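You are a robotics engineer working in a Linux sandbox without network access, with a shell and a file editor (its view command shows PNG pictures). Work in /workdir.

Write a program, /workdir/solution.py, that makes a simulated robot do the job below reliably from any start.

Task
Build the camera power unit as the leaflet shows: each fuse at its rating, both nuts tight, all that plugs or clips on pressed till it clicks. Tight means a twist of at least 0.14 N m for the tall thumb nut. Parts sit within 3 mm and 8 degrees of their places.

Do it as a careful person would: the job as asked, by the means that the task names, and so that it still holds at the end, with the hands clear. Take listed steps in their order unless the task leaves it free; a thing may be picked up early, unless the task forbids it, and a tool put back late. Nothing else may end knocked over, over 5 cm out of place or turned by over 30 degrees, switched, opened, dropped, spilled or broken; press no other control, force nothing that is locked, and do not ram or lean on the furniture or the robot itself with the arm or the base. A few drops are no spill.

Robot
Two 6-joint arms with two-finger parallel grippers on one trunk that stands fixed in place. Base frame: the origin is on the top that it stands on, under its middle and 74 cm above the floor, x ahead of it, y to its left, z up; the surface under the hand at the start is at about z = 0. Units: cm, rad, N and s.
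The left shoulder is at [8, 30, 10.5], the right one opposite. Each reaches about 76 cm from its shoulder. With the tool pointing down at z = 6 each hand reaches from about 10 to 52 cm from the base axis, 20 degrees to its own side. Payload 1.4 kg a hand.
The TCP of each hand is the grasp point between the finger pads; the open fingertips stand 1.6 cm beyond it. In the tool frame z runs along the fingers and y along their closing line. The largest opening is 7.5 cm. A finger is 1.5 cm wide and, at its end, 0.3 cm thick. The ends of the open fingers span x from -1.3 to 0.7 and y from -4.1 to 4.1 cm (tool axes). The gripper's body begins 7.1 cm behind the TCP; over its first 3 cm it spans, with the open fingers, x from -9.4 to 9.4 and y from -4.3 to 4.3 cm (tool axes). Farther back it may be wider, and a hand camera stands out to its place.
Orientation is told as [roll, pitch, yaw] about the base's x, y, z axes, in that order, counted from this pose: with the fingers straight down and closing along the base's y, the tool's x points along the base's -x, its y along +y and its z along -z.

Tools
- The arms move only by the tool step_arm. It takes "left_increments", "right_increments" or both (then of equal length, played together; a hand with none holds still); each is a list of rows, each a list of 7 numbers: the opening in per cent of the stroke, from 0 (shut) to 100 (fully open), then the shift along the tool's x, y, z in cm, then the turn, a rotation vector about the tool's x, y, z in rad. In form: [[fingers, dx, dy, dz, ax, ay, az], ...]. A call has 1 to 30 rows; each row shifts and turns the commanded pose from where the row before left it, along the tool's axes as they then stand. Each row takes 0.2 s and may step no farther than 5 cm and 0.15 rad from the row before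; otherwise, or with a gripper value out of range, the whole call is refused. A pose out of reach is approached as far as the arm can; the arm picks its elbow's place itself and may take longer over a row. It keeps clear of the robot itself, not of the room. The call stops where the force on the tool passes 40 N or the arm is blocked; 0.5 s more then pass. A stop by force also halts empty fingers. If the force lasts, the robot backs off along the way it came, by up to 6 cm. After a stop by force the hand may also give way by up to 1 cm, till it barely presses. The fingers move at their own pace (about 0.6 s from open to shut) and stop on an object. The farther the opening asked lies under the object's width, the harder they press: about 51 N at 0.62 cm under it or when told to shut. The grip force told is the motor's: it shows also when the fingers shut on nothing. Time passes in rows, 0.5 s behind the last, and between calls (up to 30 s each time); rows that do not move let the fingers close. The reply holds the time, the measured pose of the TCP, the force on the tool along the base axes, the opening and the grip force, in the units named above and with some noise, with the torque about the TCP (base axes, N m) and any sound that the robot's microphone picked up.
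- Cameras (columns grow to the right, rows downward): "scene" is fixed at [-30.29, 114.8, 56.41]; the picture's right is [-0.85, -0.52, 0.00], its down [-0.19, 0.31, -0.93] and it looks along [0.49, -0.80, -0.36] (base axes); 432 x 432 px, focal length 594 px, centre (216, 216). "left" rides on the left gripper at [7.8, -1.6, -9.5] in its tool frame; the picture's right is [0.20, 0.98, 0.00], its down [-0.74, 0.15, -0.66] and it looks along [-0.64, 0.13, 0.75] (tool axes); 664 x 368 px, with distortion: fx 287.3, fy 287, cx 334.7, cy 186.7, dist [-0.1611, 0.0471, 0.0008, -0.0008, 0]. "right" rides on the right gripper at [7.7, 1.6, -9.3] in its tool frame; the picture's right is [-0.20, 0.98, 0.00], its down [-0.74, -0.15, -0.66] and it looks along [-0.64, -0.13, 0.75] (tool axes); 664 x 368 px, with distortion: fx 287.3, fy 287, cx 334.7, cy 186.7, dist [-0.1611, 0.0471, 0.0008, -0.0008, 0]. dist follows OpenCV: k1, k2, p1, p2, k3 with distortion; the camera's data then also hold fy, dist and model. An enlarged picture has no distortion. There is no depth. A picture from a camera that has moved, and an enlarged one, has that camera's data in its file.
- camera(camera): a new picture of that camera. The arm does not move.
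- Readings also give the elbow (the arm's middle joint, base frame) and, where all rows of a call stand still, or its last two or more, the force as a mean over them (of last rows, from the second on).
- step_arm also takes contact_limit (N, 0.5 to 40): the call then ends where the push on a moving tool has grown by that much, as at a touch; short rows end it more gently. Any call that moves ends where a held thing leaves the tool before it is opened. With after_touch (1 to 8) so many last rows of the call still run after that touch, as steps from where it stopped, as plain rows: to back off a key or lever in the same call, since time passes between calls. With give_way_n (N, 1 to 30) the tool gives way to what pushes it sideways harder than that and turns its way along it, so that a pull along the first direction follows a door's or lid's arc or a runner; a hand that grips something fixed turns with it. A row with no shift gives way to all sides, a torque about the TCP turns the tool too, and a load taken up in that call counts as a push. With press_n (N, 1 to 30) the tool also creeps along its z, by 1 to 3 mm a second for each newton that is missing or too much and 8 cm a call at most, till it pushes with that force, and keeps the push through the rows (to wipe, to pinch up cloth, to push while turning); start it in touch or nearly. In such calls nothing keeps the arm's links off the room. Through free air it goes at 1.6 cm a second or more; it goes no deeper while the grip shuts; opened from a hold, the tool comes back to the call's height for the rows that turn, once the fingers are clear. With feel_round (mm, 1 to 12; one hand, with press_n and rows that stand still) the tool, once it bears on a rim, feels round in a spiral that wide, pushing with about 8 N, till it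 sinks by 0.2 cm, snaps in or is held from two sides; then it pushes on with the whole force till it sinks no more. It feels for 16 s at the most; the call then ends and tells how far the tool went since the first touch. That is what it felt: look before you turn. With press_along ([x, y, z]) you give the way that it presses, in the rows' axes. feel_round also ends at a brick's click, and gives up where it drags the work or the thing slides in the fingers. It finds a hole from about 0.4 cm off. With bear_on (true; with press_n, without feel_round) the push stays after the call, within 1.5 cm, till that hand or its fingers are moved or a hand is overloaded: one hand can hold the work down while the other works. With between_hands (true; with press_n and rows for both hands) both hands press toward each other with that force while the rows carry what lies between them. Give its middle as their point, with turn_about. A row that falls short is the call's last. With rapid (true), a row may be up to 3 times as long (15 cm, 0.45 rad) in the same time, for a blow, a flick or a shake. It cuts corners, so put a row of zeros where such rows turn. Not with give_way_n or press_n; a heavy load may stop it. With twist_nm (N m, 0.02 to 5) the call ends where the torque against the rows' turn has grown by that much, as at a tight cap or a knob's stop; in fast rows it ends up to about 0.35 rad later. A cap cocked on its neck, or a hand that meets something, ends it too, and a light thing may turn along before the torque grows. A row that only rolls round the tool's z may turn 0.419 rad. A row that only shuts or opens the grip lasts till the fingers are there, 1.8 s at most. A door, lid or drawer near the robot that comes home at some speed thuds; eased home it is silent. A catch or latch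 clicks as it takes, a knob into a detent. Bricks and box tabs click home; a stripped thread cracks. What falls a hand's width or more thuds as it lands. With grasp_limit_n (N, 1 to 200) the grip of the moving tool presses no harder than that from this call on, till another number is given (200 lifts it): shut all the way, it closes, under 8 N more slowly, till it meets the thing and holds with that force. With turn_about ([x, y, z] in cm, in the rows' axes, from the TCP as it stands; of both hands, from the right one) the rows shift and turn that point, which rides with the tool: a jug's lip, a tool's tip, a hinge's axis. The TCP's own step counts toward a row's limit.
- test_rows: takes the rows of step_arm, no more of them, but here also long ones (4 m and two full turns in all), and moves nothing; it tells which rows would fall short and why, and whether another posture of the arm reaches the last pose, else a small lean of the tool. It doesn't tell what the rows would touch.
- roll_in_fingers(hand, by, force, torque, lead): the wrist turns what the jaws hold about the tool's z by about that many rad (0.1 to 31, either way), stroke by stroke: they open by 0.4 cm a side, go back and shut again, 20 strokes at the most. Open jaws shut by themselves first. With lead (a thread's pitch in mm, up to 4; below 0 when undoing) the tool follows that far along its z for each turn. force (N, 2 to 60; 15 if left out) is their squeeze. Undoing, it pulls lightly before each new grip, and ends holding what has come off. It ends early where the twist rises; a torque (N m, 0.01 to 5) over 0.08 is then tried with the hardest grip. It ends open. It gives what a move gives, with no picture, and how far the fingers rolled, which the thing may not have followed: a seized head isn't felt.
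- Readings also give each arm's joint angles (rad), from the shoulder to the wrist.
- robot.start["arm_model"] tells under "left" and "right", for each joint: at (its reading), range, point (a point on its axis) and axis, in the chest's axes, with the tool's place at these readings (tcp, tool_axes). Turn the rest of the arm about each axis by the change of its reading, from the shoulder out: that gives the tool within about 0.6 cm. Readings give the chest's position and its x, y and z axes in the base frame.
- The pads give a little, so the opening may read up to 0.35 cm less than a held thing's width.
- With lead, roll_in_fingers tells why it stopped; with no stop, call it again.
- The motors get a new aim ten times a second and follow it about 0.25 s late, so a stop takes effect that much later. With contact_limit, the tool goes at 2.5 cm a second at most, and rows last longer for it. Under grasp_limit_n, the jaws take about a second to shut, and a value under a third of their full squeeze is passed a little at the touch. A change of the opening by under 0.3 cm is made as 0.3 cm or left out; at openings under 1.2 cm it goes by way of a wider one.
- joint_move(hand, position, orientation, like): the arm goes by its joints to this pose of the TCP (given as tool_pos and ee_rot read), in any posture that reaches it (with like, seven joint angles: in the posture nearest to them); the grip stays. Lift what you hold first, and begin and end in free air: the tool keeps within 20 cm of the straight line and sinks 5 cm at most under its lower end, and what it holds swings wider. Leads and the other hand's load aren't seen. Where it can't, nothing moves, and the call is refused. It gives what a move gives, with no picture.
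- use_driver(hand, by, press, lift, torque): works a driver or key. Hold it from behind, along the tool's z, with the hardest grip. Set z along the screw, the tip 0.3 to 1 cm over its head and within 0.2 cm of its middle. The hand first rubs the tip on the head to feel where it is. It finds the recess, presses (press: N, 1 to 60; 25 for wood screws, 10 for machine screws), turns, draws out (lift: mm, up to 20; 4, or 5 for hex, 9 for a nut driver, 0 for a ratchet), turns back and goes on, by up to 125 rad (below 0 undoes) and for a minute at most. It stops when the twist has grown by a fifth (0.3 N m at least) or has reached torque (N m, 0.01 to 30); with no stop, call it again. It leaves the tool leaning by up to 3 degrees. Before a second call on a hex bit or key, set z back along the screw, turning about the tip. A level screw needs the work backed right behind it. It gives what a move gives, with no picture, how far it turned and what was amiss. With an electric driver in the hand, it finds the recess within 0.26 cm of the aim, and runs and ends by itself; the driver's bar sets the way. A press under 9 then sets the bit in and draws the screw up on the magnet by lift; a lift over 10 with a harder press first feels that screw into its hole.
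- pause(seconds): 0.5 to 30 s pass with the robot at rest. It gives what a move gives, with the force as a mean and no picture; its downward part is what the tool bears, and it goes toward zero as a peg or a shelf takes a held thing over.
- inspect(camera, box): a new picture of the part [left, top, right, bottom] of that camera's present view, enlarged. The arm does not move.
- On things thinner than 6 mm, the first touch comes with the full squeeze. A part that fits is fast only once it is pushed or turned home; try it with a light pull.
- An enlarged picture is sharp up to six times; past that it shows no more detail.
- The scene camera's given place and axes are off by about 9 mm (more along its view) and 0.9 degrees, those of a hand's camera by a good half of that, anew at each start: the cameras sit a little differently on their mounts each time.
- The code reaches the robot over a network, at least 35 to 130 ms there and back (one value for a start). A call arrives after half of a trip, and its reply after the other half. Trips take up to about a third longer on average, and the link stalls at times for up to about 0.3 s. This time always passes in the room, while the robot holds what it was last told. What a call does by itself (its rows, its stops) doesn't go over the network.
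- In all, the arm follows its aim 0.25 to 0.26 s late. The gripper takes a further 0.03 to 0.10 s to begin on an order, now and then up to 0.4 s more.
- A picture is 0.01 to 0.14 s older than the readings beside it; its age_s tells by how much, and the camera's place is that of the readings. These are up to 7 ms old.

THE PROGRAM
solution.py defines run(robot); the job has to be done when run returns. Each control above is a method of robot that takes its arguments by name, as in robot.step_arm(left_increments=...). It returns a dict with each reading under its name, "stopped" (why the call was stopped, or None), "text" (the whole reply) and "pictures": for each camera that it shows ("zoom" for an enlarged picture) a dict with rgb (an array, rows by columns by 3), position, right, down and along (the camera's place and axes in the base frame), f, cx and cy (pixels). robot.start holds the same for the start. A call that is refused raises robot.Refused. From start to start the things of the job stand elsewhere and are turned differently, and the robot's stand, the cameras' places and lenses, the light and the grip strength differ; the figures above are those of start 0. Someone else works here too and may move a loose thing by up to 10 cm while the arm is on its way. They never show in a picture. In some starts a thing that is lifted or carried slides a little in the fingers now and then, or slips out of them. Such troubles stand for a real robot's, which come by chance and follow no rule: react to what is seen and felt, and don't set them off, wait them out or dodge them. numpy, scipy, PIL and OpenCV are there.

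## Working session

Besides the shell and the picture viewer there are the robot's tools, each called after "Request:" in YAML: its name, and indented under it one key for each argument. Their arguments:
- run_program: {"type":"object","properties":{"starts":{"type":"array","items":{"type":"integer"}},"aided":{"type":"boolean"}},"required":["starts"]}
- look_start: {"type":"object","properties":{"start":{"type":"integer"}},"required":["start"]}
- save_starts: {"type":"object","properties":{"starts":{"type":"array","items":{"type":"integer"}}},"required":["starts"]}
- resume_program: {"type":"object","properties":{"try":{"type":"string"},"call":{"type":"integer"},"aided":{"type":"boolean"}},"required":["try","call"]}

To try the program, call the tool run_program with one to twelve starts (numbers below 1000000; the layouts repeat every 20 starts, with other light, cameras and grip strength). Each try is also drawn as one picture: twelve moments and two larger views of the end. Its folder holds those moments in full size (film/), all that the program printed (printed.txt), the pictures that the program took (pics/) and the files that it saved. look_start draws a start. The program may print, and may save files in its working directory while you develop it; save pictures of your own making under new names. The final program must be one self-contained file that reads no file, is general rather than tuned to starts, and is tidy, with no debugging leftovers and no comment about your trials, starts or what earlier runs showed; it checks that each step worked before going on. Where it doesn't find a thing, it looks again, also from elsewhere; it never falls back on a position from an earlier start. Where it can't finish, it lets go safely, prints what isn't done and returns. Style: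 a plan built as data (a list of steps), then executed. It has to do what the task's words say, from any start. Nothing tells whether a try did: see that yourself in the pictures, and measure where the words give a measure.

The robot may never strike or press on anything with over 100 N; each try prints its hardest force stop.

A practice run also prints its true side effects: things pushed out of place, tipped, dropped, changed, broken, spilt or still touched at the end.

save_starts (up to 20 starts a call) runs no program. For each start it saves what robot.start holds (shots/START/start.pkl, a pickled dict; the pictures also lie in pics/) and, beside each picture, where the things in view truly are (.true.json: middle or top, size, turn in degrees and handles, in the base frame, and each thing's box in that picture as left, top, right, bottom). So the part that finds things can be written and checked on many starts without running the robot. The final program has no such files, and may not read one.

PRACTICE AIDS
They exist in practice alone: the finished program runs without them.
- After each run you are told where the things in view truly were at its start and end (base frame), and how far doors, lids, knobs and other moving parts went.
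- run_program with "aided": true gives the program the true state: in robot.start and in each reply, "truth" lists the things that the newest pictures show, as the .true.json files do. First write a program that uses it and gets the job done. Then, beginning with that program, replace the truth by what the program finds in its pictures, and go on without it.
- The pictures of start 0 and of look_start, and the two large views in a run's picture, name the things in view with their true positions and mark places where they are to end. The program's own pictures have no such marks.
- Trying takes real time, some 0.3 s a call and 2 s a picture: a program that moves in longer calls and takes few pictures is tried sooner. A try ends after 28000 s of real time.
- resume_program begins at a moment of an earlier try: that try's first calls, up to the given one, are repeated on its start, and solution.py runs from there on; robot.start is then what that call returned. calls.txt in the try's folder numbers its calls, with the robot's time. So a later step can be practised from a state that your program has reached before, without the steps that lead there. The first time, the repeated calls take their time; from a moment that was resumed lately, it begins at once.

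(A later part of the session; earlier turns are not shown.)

```bash
cd /workdir/dev; wc -c tidy.py; wc -l ../src/*.py; sed -n '1,520p' tidy.py | cut -c1-200
```

```text
149661 tidy.py
   125 ../src/a_geom.py
   172 ../src/b_solid.py
    93 ../src/c_bench.py
    90 ../src/c_parts.py
   201 ../src/d_vision.py
   170 ../src/d_vision2.py
    30 ../src/d_vision3.py
   116 ../src/e_arm.py
   355 ../src/f_move.py
   288 ../src/g_scene.py
   315 ../src/h_grasp.py
   202 ../src/i_look.py
   501 ../src/j_hands.py
    30 ../src/k_job.py
  2688 total
import collections
import contextlib
import functools
import itertools
import math
import re

import cv2
import numpy as np
from scipy.spatial import ConvexHull
from scipy.spatial.transform import Rotation

# ======================================================================== poses
# A pose is a 4 x 4 matrix; lengths are in cm.

EYE = np.eye(4)
X, Y, Z = np.eye(3)
TOOL_DOWN = np.diag([-1.0, 1.0, -1.0])
GOLDEN = math.pi * (3 - math.sqrt(5))
RANDOM = np.random.default_rng(1)


def pose(turn=None, at=(0, 0, 0)):
    m = np.eye(4)
    if turn is not None:
        m[:3, :3] = turn
    m[:3, 3] = at
    return m


def shift(*at):
    return pose(None, at if len(at) == 3 else at[0])


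def rot(vector):
    return cv2.Rodrigues(np.asarray(vector, float))[0]


def rotvec(turn):
    v = np.array([turn[2, 1] - turn[1, 2], turn[0, 2] - turn[2, 0], turn[1, 0] - turn[0, 1]]) / 2
    sine, cosine = math.sqrt(v @ v), (turn[0, 0] + turn[1, 1] + turn[2, 2] - 1) / 2
    if cosine < -0.9:
        return Rotation.from_matrix(turn[:3, :3]).as_rotvec()
    return v if sine < 1e-9 else v * (math.atan2(sine, cosine) / sine)


def spin(vector):
    return pose(rot(vector))


def inv(m):
    return pose(m[:3, :3].T, -m[:3, :3].T @ m[:3, 3])


def apply(m, points):
    return np.asarray(points, float) @ m[:3, :3].T + m[:3, 3]


def unit(v):
    v = np.asarray(v, float)
    return v / np.maximum(np.linalg.norm(v, axis=-1, keepdims=True), 1e-12)


def norm(v):
    return float(np.linalg.norm(v))


def nudged(m, step):
    """The pose m, shifted and turned along its own axes."""
    return m @ pose(rot(step[3:]), step[:3])


def step_between(a, b):
    d = inv(a) @ b
    return np.r_[d[:3, 3], rotvec(d)]


def tool_turn(roll, pitch, yaw):
    return rot(Z * yaw) @ rot(Y * pitch) @ rot(X * roll) @ TOOL_DOWN


def turn_onto(a, b):
    """The least turn that brings the direction a onto b."""
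    axis = np.cross(a, b)
    if norm(axis) < 1e-9:
        return np.eye(3) if a @ b > 0 else rot(unit(np.cross(a, [0.8, 0.6, 0.01])) * math.pi)
    return rot(unit(axis) * math.atan2(norm(axis), a @ b))


def adjoint(m):
    """Turns a small step along the axes of the pose m into one along the axes that m is given in."""
    a = np.zeros((6, 6))
    a[:3, :3] = a[3:, 3:] = m[:3, :3]
    a[:3, 3:] = np.cross(m[:3, 3], m[:3, :3].T).T
    return a


def poses(turns, places):
    m = np.zeros((*np.shape(places)[:-1], 4, 4))
    m[..., :3, :3], m[..., :3, 3], m[..., 3, 3] = turns, places, 1
    return m


def carried(many, points):
    """The points as each of many poses places them."""
    placed = many[:, :3].transpose(1, 0, 2).reshape(-1, 4) @ np.c_[points, np.ones(len(points))].T.astype(many.dtype)
    return placed.reshape(3, len(many), len(points)).transpose(1, 2, 0)


def small_steps(m):
    """Shift and turn of poses that are close to the identity."""
    turn = [m[..., 2, 1] - m[..., 1, 2], m[..., 0, 2] - m[..., 2, 0], m[..., 1, 0] - m[..., 0, 1]]
    return np.concatenate([m[..., :3, 3], np.stack(turn, -1) / 2], -1)


def between(a, b, count):
    """Poses on the straight way from a to b, without a."""
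    step = step_between(a, b)
    return np.array([nudged(a, step * (i + 1) / count) for i in range(count)])


def spiral(count):
    """Directions spread evenly over the sphere."""
    z, bearing = 1 - (2 * np.arange(count) + 1) / count, GOLDEN * np.arange(count)
    return np.c_[np.sqrt(1 - z * z) * np.cos(bearing), np.sqrt(1 - z * z) * np.sin(bearing), z]


# ======================================================================== solids
# Things are modelled as unions of coloured convex pieces.


class Piece:
    """A convex solid: its corners, the planes of its faces and its edges."""

    def __init__(self, corners, colour, solid=True, rounding=0.0):
        self.corners, self.colour = np.asarray(corners, float), np.array(colour, float)
        self.solid, self.rounding = solid, rounding
        hull = ConvexHull(self.corners)
        planes, face = [], []
        for equation in hull.equations:
            same = [i for i, p in enumerate(planes) if np.abs(p - equation).max() < 1e-5]
            face.append(same[0] if same else len(planes))
            if not same:
                planes.append(equation)
        self.planes = np.array(planes)
        self.edges = [(*np.delete(hull.simplices[i], k), face[i], face[j])
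                      for i, around in enumerate(hull.neighbors) for k, j in enumerate(around)
                      if i < j and face[i] != face[j]]
        self.low, self.high = self.corners.min(0), self.corners.max(0)


class Body:
    def __init__(self, pieces):
        self.pieces = pieces
        self.corners = np.vstack([p.corners for p in pieces if p.solid])
        self.low, self.high = self.corners.min(0), self.corners.max(0)
        self.middle, self.radius = (self.low + self.high) / 2, norm(self.high - self.low) / 2
        self.centres = np.array([(p.low + p.high) / 2 for p in pieces])
        self.radii = np.array([norm(p.high - p.low) / 2 for p in pieces])
        self.ends = np.array([(p.corners[a], p.corners[b]) for p in pieces for a, b, _, _ in p.edges])
        self.sides = np.array([(p.planes[f], p.planes[g]) for p in pieces for _, _, f, g in p.edges])
        self.owner = np.array([i for i, p in enumerate(pieces) for _ in p.edges])
        self.bend = (self.sides[:, 0, :3] * self.sides[:, 1, :3]).sum(1)
        self.rounding = np.array([p.rounding for p in pieces])[self.owner] * (self.bend < 0.85)

    def cast(self, origin, rays):
        """For unit rays from one origin: distance, normal and colour of the first hit."""
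        reach, normal, colour = np.full(len(rays), np.inf), np.zeros((len(rays), 3)), np.zeros((len(rays), 3))
        to = self.centres - origin
        cone = np.sqrt(np.maximum((to * to).sum(1) - self.radii ** 2, 0))
        near = (to @ rays.T > cone[:, None]) | (cone == 0)[:, None]
        for i in np.flatnonzero(near.any(1)):
            piece, idx = self.pieces[i], np.flatnonzero(near[i])
            slope = piece.planes[:, :3] @ rays[idx].T
            slope[slope == 0] = 1e-12
            t = -(piece.planes[:, :3] @ origin + piece.planes[:, 3])[:, None] / slope
            entering = np.where(slope < 0, t, -np.inf)
            enter, leave = entering.max(0), np.where(slope > 0, t, np.inf).min(0)
            hit = (enter < leave) & (enter > 0) & (enter < reach[idx])
            idx = idx[hit]
            reach[idx], colour[idx] = enter[hit], piece.colour
            normal[idx] = piece.planes[entering[:, hit].argmax(0), :3]
        return reach, normal, colour

    def clearance(self, points, limit=3.0):
        """Roughly how far each point is from the body; below 0 inside it."""
        gaps, near = np.full(len(points), limit), np.arange(len(points))
        for axis in range(3):
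            along = points[near, axis]
            near = near[(along > self.low[axis] - limit) & (along < self.high[axis] + limit)]
        for piece in (p for p in self.pieces if p.solid and len(near)):
            gaps[near] = np.minimum(gaps[near], (piece.planes[:, :3] @ points[near].T + piece.planes[:, 3:]).max(0))
        return gaps

    def outline(self, pace):
        """Points along all edges, about pace apart."""
        solid = self.ends[[self.pieces[i].solid for i in self.owner]]
        points = np.vstack([np.linspace(a, b, int(norm(b - a) / pace) + 2) for a, b in solid])
        order = np.argsort(-np.linalg.norm(points - self.middle, axis=1))
        return points[order][np.unique(np.rint(points[order] / pace * 1.5), axis=0, return_index=True)[1]]


def cast(scene, origin, rays):
    """Ray casting in a list of (body, pose); also tells which of them each ray hits."""
    reach, which = np.full(len(rays), np.inf), np.full(len(rays), -1)
    normal, colour = np.zeros((len(rays), 3)), np.zeros((len(rays), 3))
    for i, (body, at) in enumerate(scene):
        r, n, c = body.cast(apply(inv(at), origin), rays @ at[:3, :3])
        hit = r < reach
        reach[hit], normal[hit], colour[hit], which[hit] = r[hit], n[hit] @ at[:3, :3].T, c[hit], i
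    return reach, normal, colour, which


def rect(dx, dy, x=0.0, y=0.0):
    return np.array([(-1, -1), (1, -1), (1, 1), (-1, 1)]) * (dx / 2, dy / 2) + (x, y)


def ring(radius, x=0.0, y=0.0, n=20):
    a = (np.arange(n) + 0.5) * 2 * math.pi / n
    return np.c_[np.cos(a), np.sin(a)] * radius * 2 / (1 + math.cos(math.pi / n)) + (x, y)


def loft(colour, *levels, rounding=0.0):
    """The convex solid through outlines, each given with its height."""
    return Piece(np.vstack([np.c_[outline, np.full(len(outline), z)] for outline, z in levels]), colour, True, rounding)


def prism(colour, outline, z0, z1, rounding=0.0):
    return loft(colour, (outline, z0), (outline, z1), rounding=rounding)


def patch(colour, outline, axis, level):
    """A printed mark on a face; the outline is in the two other axes."""
    return Piece(np.vstack([np.insert(outline, axis, level + d, 1) for d in (-0.004, 0.004)]), colour, False)


def walls(colour, outer, inner, z0, z1, lead=0.0):
    """A tube between two outlines with as many corners, its mouth bevelled by lead."""
    pieces, middle = [], inner.mean(0)
    for i in range(len(outer)):
        side = [i - 1, i]
        if len(inner) == 4:
            mouth = inner + lead * np.sign(inner - middle)
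        else:
            mouth = inner + lead * unit(inner - middle)
        levels = [(np.vstack([outer[side], inner[side]]), z0), (inner[side], z1 - lead),
                  (np.vstack([outer[side], mouth[side]]), z1)]
        pieces.append(loft(colour, *levels))
    return pieces


class Relief:
    """Heights over the bench, also widened by several margins, to test points for collisions."""

    CELL, STEP, CORNER, SHAPE = 0.1, 0.005, (-48.0, -62.0), (820, 1240)
    MARGINS = np.array([0, 0.1, 0.2, 0.3, 0.5, 0.8, 1.2, 1.8, 4.5])

    def __init__(self, scene, below=None):
        self.heights = np.zeros((len(self.MARGINS), *self.SHAPE), np.int16) if below is None else below.heights.copy()
        for body, at in scene:
            self.add(body, at)

    def cells(self, points):
        return np.array([np.clip((points[..., k] - self.CORNER[k]) / self.CELL + 0.5, 0, self.SHAPE[k] - 1) for k in (0, 1)], np.int32)

    def add(self, body, at):
        corners = apply(at, body.corners)
        low, high = self.cells(corners.min(0) - self.MARGINS[-1]), self.cells(corners.max(0) + self.MARGINS[-1]) + 1
        top = np.zeros(high - low, np.float32)
        for piece in (p for p in body.pieces if p.solid):
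            corners = apply(at, piece.corners)
            a, b = self.cells(corners.min(0)), self.cells(corners.max(0)) + 1
            x, y = (self.CORNER[k] + self.CELL * np.arange(a[k], b[k]) for k in (0, 1))
            upper, lower = np.full(b - a, corners[:, 2].max()), np.full(b - a, -np.inf)
            for nx, ny, nz, d in piece.planes @ inv(at):
                z = (0.4 * self.CELL * math.hypot(nx, ny) - d - nx * x[:, None] - ny * y) / (nz or 1e-9)
                upper, lower = (np.minimum(upper, z), lower) if nz >= 0 else (upper, np.maximum(lower, z))
            window = top[a[0] - low[0]:b[0] - low[0], a[1] - low[1]:b[1] - low[1]]
            np.maximum(window, np.where(upper >= lower, upper, 0), out=window)
        top, grown = np.int16(np.rint(top / self.STEP)), 0
        for heights, margin in zip(self.heights, self.MARGINS):
            while grown < round(margin / self.CELL):
                top = cv2.dilate(top, cv2.getStructuringElement((cv2.MORPH_CROSS, cv2.MORPH_RECT)[grown % 2], (3, 3)))
                grown += 1
            window = heights[low[0]:high[0], low[1]:high[1]]
            window[:] = np.maximum(window, top)

    def height(self, points, level=0):
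        row, column = self.cells(points)
        layer = np.int32(np.asarray(level) % len(self.MARGINS) * self.SHAPE[0])
        return self.heights.take((layer + row) * self.SHAPE[1] + column) * np.float32(self.STEP)

    def clear(self, points, level):
        """Whether all points along the last axis keep the margin of their level; downward, half of it does."""
        return (points[..., 2] >= self.height(points, level) + np.float32(self.MARGINS[level] / 2)).all(-1)

    def in_sight(self, eyes, points):
        way = unit(eyes - points)[..., None, :] * np.geomspace(0.6, 14, 14)[:, None]
        return self.clear(points[..., None, :] + way, 0)


# ======================================================================== the bench
# The bench's frame: on the table under the middle of the chassis as it stands at first, x away from the robot.

BLACK, DARK, STEEL, WHITE = (80, 80, 85), (85, 85, 90), (225, 225, 228), (245, 245, 245)
GREEN, PCB_GREEN, BOARD_BLUE, WOOD = (82, 192, 104), (57, 115, 77), (88, 118, 160), (185, 150, 117)
TABLE_GREY, SHIRT = (215, 215, 215), (200, 105, 60)
BOARD_TOP, FLOOR_TOP, PCB_TOP, WALL_TOP = 0.9, 1.5, 2.1, 3.3
FUSE_X, TERMINAL_X, ROW_Y = -2.0, -5.8, (10.2, 6.8, 3.4, 0.0)
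STUDS, STUD_TOP = ((5.8, 10.8), (5.8, 0.6)), 2.7
HOLDER_Y = (18.5, 23.0, 27.5, 32.0)


def socket(colour, x, y, outer, inner, z0, z1, lead=0.09):
    return walls(colour, rect(*outer, x, y), rect(*inner, x, y), z0, z1, lead)


def stud(x, y, radius, z0, z1):
    foot, tip = ring(radius, x, y, 12), ring(radius - 0.08, x, y, 12)
    return loft((200, 200, 205), (foot, z0), (foot, z1 - 0.12), (tip, z1))


def chassis_pieces():
    pieces = [prism(STEEL, outline, BOARD_TOP, WALL_TOP - 0.01, 0.06) for side in (1, -1)
              for outline in (rect(0.395, 25.99, side * 8.3), rect(16.99, 0.395, 0, side * 12.8))]
    pieces += [prism(STEEL, rect(16.2, 25.2), BOARD_TOP, FLOOR_TOP),
               prism(PCB_GREEN, rect(8.39, 17.61, -3.795, 3.3), FLOOR_TOP, PCB_TOP + 0.01)]
    for y in ROW_Y:
        pieces += socket(BLACK, FUSE_X, y, (0.807, 2.147), (0.2, 1.545), PCB_TOP, 3.293)
        pieces += socket(GREEN, TERMINAL_X, y, (1.267, 1.989), (0.86, 1.58), PCB_TOP, 3.0)
    pieces += socket(BLACK, -5.5, -3.8, (2.884, 2.286), (2.28, 1.68), PCB_TOP, 2.897)
    pieces += socket(BLACK, 5.0, -4.0, (1.485, 2.483), (0.88, 1.88), FLOOR_TOP, 2.393)
    pieces += socket(BLACK, 0.0, -9.4, (10.633, 5.232), (9.86, 4.46), FLOOR_TOP, 2.495)
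    pieces += walls(WHITE, ring(0.806, -1.4, -3.8, 14), ring(0.434, -1.4, -3.8, 14), PCB_TOP, 2.895, 0.09)
    return pieces + [stud(x, y, 0.247, FLOOR_TOP, STUD_TOP) for x, y in STUDS]


def board_pieces():
    """The job board under the chassis, with the holders for the parts."""
    pieces = [prism(WOOD, rect(26.97, 71.98, 2.5), 0, BOARD_TOP, 0.1),
              prism(BOARD_BLUE, rect(26.18, 71.19, 2.5), 0.8, BOARD_TOP + 0.02)]
    holders = [(x, y, size, top) for y in HOLDER_Y
               for x, size, top in ((-0.5, (1.246, 2.593), 1.635), (-6.5, (1.909, 2.626), 1.793))]
    holders += [(-1, -18.5, (3.338, 2.728), 1.585), (-1, -25, (1.925, 1.925), 1.695), (-1, -31.5, (1.922, 2.921), 1.695)]
    for x, y, size, top in holders:
        pieces += socket(BLACK, x, y, size, np.subtract(size, 1.01), BOARD_TOP, top, 0.001)
    return pieces + [stud(x, 17, 0.215, BOARD_TOP, 2.1) for x in (6.5, 12.5)]


CHASSIS, BOARD = Body(chassis_pieces()), Body(board_pieces())
TABLE = Body([prism(TABLE_GREY, rect(75, 110, -8, 0), -3, 0)])
TRUNK = Body([prism(DARK, ring(7, n=12), 0, 60)] + [piece for y in (30, -30) for piece in (
    prism(DARK, rect(9, 22.5, 5.8, y), 0, 1), prism(DARK, ring(5.2, 6, y, 8), 0, 14))])
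SHIRT_FOOT = np.array([(-13, -4), (-12, -7), (-6.5, -11), (-0.5, -12), (9.5, -11.5), (12.5, 7), (-1.5, 12), (-10.5, 6)])
LEAFLET_WIDTH = 43
SCENERY = Body([loft(WHITE, (rect(17, LEAFLET_WIDTH, 26.5), 0), (rect(6, LEAFLET_WIDTH, 30), 27)), prism(WHITE, rect(8, 130, 34), 0, 30),
                loft(SHIRT, *((size * SHIRT_FOOT + (9.5, 51), z) for size, z in ((0.9, 0), (0.85, 6), (0.7, 14.3))))])


# ======================================================================== the hand
# In the tool frame; gap is the distance between the pads.


# height, back, front, inner face, outer face at the back and at the front
FINGER = ((1.6, -0.53, 0.7, 0.04, 0.33, 0.33), (-1.16, -2.5, 0.9, 0.04, 0.3, 0.69), (-4.5, -4.9, 1.0, 0.26, 0.6, 2.0),
          (-5.6, -9.6, 1.0, 0.3, 2.6, 2.5), (-6.9, -9.6, 1.0, 0.3, 2.6, 2.6))
FINGERTIP = np.array([0.08, 0, 1.6])
PALM = [prism(DARK, rect(10.2, 8.6, -4.3), -9.2, -6.6), prism(DARK, ring(2.9, -4.4, 0, 8), -19.5, -9.2),
        prism(DARK, rect(2.2, 4, -8), -11.6, -9.2)]
CAMERA_MOUNT = [loft(DARK, (rect(0.8, 6, 8.4), -12.6), (rect(3.4, 6, 8.4), -10.8), (rect(0.8, 6, 8.4), -9.1)),
                prism(DARK, rect(9, 3, 3), -12.6, -10.6)]


def finger_pieces(gap, sections=FINGER):
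    def level(side, z, back, front, inner, outer_back, outer_front):
        return np.c_[[front, back, back, front], side * (gap / 2 + np.array([inner, inner, outer_back, outer_front]))], z

    return [loft(DARK, level(side, *a), level(side, *b)) for side in (1, -1) for a, b in zip(sections, sections[1:])]


@functools.lru_cache(None)
def hand(gap, with_camera=True):
    return Body(finger_pieces(gap) + PALM + (CAMERA_MOUNT if with_camera else []))


PALM_POINTS = Body(PALM + CAMERA_MOUNT).outline(1.5)
FINGER_POINTS = np.vstack([Body(finger_pieces(2.0, FINGER[:2])).outline(0.45), Body(finger_pieces(2.0, FINGER[1:])).outline(1.0)])
HAND_HULL = Body(finger_pieces(4.0) + PALM + CAMERA_MOUNT).outline(5.0)
HAND_OUTLINE = np.r_[np.flatnonzero(FINGER_POINTS[:, 2] > -1.2), np.arange(0, len(FINGER_POINTS) + len(PALM_POINTS), 3)]
HAND_LEVELS = np.r_[np.digitize(-FINGER_POINTS[:, 2], [-0.3, 1.3, 3]) + 1, np.full(len(PALM_POINTS), 5)]


def hand_points(gap):
    return np.vstack([FINGER_POINTS + np.sign(FINGER_POINTS[:, 1:2]) * Y * (gap / 2 - 1), PALM_POINTS])


# ======================================================================== the parts
# Each is given as it stands in the unit: x away from the robot, z up from the face that it rests on there.

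BRASS, YELLOW, LEMON, BLUE, RED = (170, 130, 40), (240, 200, 47), (250, 235, 90), (75, 128, 228), (215, 68, 66)
ORANGE, PURPLE, GREY, INK, ZINC = (250, 152, 75), (146, 88, 215), (168, 172, 180), (66, 66, 70), (200, 200, 205)
TILTS = np.array([rot(Z * yaw) @ turn_onto(up, Z) for up in spiral(100) for yaw in np.arange(24) * math.pi / 12])


class Kind:
    """A kind of part.

    grips: boxes (x, y, z from, z to) with the axes that the fingers may close along;
    rests, perches: its directions that point up when it lies steadily, or just lies;
    turns: how often it repeats in a turn about its z;
    holders: where it can be stood on the job board; entry: how far it sinks from first touch to its seat;
    rest: how much of that takes a firm push;
    telltale: the side whose marks tell it from its twin, the pose with the same outline;
    paint: the colour to look out for, if it is not that of its first piece.
    """

    def __init__(self, pieces, grips, rests, perches=(), turns=1, holders=(), entry=0.0, rest=0.0, squeeze=200,
                 fastening="click", telltale=None, paint=None):
        self.body, self.entry, self.rest, self.squeeze, self.fastening = Body(pieces), entry, rest, squeeze, fastening
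        self.grips = [(np.array([-x / 2, -y / 2, z0]), np.array([x / 2, y / 2, z1]), axis)
                      for (x, y, z0, z1), axes in grips for axis in axes]
        self.rests, self.steady = np.array([turn_onto(unit(up), Z) for up in (*rests, *perches)]), len(rests)
        self.alike = np.array([spin(Z * 2 * math.pi * k / turns) for k in range(turns)])
        self.crosswise = self.alike[turns // 4]
        self.holders = [shift(at) @ spin(Z * yaw) for at in holders for yaw in (0, math.pi)[:1 + (turns == 1)]]
        self.points, self.telltale, self.paint = self.body.outline(0.4), telltale, np.array(paint or pieces[0].colour, float)
        self.twin = spin(Z * math.pi) if turns == 1 else shift(Z * self.body.high[2]) @ spin(Y * math.pi)
        self.ups = (self.alike[:, None, :3, :3] @ self.rests[:, 2, :, None]).reshape(-1, 3)

    def lean(self, at):
        """By how much poses lean from the nearest way in which the part lies on flat ground."""
        return np.arccos(np.minimum((at[..., 2, :3] @ self.ups.T).max(-1), 1))


def plug(colour, dx, dy, key, length):
    def outline(x, y, cut):
        return np.array([(x, y), (x, -y), (cut - x, -y), (-x, cut - y), (-x, y - cut), (cut - x, y)])

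    full, tip = outline(dx / 2, dy / 2, key), outline(dx / 2 - 0.087, dy / 2 - 0.087, key - 0.05)
    return loft(colour, (full, 0), (full, 0.12 - length), (tip, -length))


def fuse(colour):
    blades = [loft(STEEL, (rect(0.14, 0.53, 0, y), 0), (rect(0.14, 0.53, 0, y), -0.56), (rect(0.04, 0.46, 0, y), -0.68))
              for y in (0.47, -0.47)]
    return Kind([prism(colour, rect(0.5, 1.84), 0, 1.04, 0.06), prism(colour, rect(0.555, 1.9), 1.04, 1.24, 0.05), *blades],
                [((0.52, 1.87, 0, 1.24), (0, 1)), ((0.3, 1.4, -0.68, 1.24), (2,))], (X, -X), (-Z, Y, -Y), 2,
                [(-0.5, y, 1.635) for y in HOLDER_Y], 0.68, 0.5)


FUSES = {2: fuse(GREY), 3: fuse(PURPLE), 5: fuse(ORANGE), 10: fuse(RED)}
MODULE = Kind([prism(ZINC, rect(5.09, 7.88), 0, 2.8, 0.08), patch(LEMON, rect(1.607, 6.78, -1.264), 2, 2.8),
               *(piece for side in (1, -1) for piece in (prism(ZINC, rect(1.77, 2.02, 1.22, side * 4.95), 0, 0.2),
                                                         patch(INK, ring(0.305, 1.2, side * 5.1, 12), 2, 0.2)))],
              [((5.09, 3, 0.4, 2.8), (0,)), ((5.09, 3, 0, 2.8), (2,))], (Z,), (X, -X, -Z),
              entry=STUD_TOP - FLOOR_TOP, fastening=None, telltale=Z, paint=LEMON)
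NUT = Kind([prism(BRASS, ring(1.118, n=24), 2.78, 3.9, 0.06), prism(BRASS, ring(0.582), 0, 2.78, 0.04),
            patch(INK, ring(0.33, n=12), 2, 0)],
           [((2.2, 0.3, 2.75, 3.9), (0,))], ((1, 0, 0.193),), (Z, -Z), 24, [(x, 17, BOARD_TOP) for x in (6.5, 12.5)], 1.15,
           fastening="thread")
RELAY = Kind([prism(BLUE, rect(2.744, 2.075), 0.5, 3.41, 0.08), prism(INK, rect(2.8, 2.143), 0, 0.5, 0.04),
              plug(INK, 2.22, 1.625, 0.415, 0.6), patch(ORANGE, rect(0.504, 1.218, -0.914), 2, 3.41)],
             [((2.75, 2.08, 0.6, 3.41), (0, 1))], (X, -X, Y, -Y, -Z), (Z,), 1, [(-1, -18.5, 1.585)], 0.6, 0.4, telltale=Z)
BUZZER = Kind([prism(INK, ring(1.05, n=24), 0, 1.304, 0.1), patch(GREY, ring(0.205, n=12), 2, 1.304),
               loft(ZINC, (ring(0.397), 0), (ring(0.397), -0.64), (ring(0.318), -0.725))],
              [((2.1, 0.3, 0, 1.3), (0,))], (-Z,), (X, Z), 24, [(-1, -25, 1.695)], 0.72, 0.35, telltale=Z)
TAMPER = Kind([prism(RED, rect(1.193, 2.8), 0, 1.5, 0.08), prism(STEEL, rect(0.408, 2.2, 0, -0.206), 1.5, 1.613),
               plug(INK, 0.818, 1.829, 0.328, 0.708)],
              [((1.193, 2.8, 0, 1.5), (0, 1)), ((0.7, 1.7, -0.708, 1.613), (2,))], (X, -X), (Y, -Y, Z), 1, [(-1, -31.5, 1.695)], 0.7, 0.15, telltale=Z)
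GUARD = Kind([prism(YELLOW, rect(1.47, 13), 2.57, 2.87, 0.05), *walls(YELLOW, rect(1.47, 13), rect(0.95, 12.45), 0, 2.57, 0.001),
              patch((90, 72, 15), rect(0.95, 12.45), 2, 0)],
             [((1.47, 12, 0, 2.87), (0, 2))], (X, -X, Z), (-Z,), 2, entry=2.43, rest=0.15, squeeze=40, telltale=-Z)
TERMINAL = Kind([prism(GREEN, rect(1.24, 1.64), 0, 1.5, 0.07), plug(GREEN, 0.793, 1.504, 0.311, 0.796),
                 *(patch(INK, rect(0.495, 0.336, 0.084, y), 2, 1.5) for y in (-0.502, 0, 0.502)),
                 *(patch((140, 140, 145), ring(0.188, y, 0.845, 10), 0, -0.62) for y in (-0.502, 0, 0.502))],
                [((1.24, 1.64, 0, 1.5), (0, 1)), ((0.7, 1.4, -0.796, 1.5), (2,))], (X, -X, Y, -Y), (Z, -Z), 1, [(-6.5, y, 1.793) for y in HOLDER_Y], 0.8, 0.15,
                telltale=-X)
BATTERY = Kind([prism(BLACK, rect(9.7, 4.265), 0, 5.173, 0.1),
                *(patch(colour, rect(0.884, 0.884, 3.9, y), 2, 5.173) for colour, y in ((RED, 1.24), (ZINC, -1.24))),
                *(patch(colour, rect(8.09, z1 - z0, 0, (z0 + z1) / 2), 1, y) for y in (2.133, -2.133)
                  for colour, z0, z1 in ((WHITE, 0.871, 3.587), ((60, 95, 200), 3.587, 4.455)))],
               [((3, 4.265, 2, 5.173), (1,)), ((3, 4.265, 0, 5.173), (2,))], (Z,), (Y, -Y), entry=1.0, fastening=None, telltale=Z)
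CLIP = Kind([prism(WHITE, rect(2.36, 5.1), 0, 0.424, 0.08),
             *(loft(WHITE, (rect(2.4, 0.36, 0, side * 2.385), 0), (rect(2.4, 0.36, 0, side * 2.385), -4.08),
                    (rect(2.4, 0.235, 0, side * 2.447), -4.3)) for side in (1, -1))],
            [((2.4, 5.13, -1.8, 0.424), (1,))], (X, -X), (Y, -Y, Z, -Z), 2, entry=4.3, rest=0.2, squeeze=40)


# ======================================================================== fitting models to pictures

SEARCH = 14


class View:
    """A picture without distortion, and the pose of its camera."""

    def __init__(self, picture, at, balance=(1, 1, 1)):
        rgb = picture["rgb"].astype(np.float32)
        self.f, self.centre = picture["f"], np.array([picture["cx"], picture["cy"]]) - 0.5
        self.size = np.array(rgb.shape[1::-1])
        self.valid = np.ones(rgb.shape[:2], np.uint8)
        if "dist" in picture:
            self.valid[:5] = 0
            lens = np.array([[self.f, 0, self.centre[0]], [0, picture["fy"], self.centre[1]], [0, 0, 1]])
            self.size, self.centre = self.size + (200, 110), self.centre + (100, 55)
            ideal = np.array([[self.f, 0, self.centre[0]], [0, self.f, self.centre[1]], [0, 0, 1]])
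            maps = cv2.initUndistortRectifyMap(lens, np.array(picture["dist"], float), None, ideal,
                                               tuple(map(int, self.size)), cv2.CV_32FC1)
            rgb = cv2.remap(rgb, *maps, cv2.INTER_CUBIC, borderMode=cv2.BORDER_REPLICATE)
            self.valid = cv2.remap(self.valid, *maps, cv2.INTER_NEAREST)
        self.rgb, self.at, self.own, self.oddities = np.maximum(rgb, 0) * np.float32(balance), at, [], None
        self.valid = cv2.erode(self.valid, np.ones((7, 7), np.uint8), borderValue=0)

    @property
    def eye(self):
        return self.at[:3, 3]

    def moved(self, by):
        self.at, self.own = by @ self.at, [(body, by @ at) for body, at in self.own]
        return self
```

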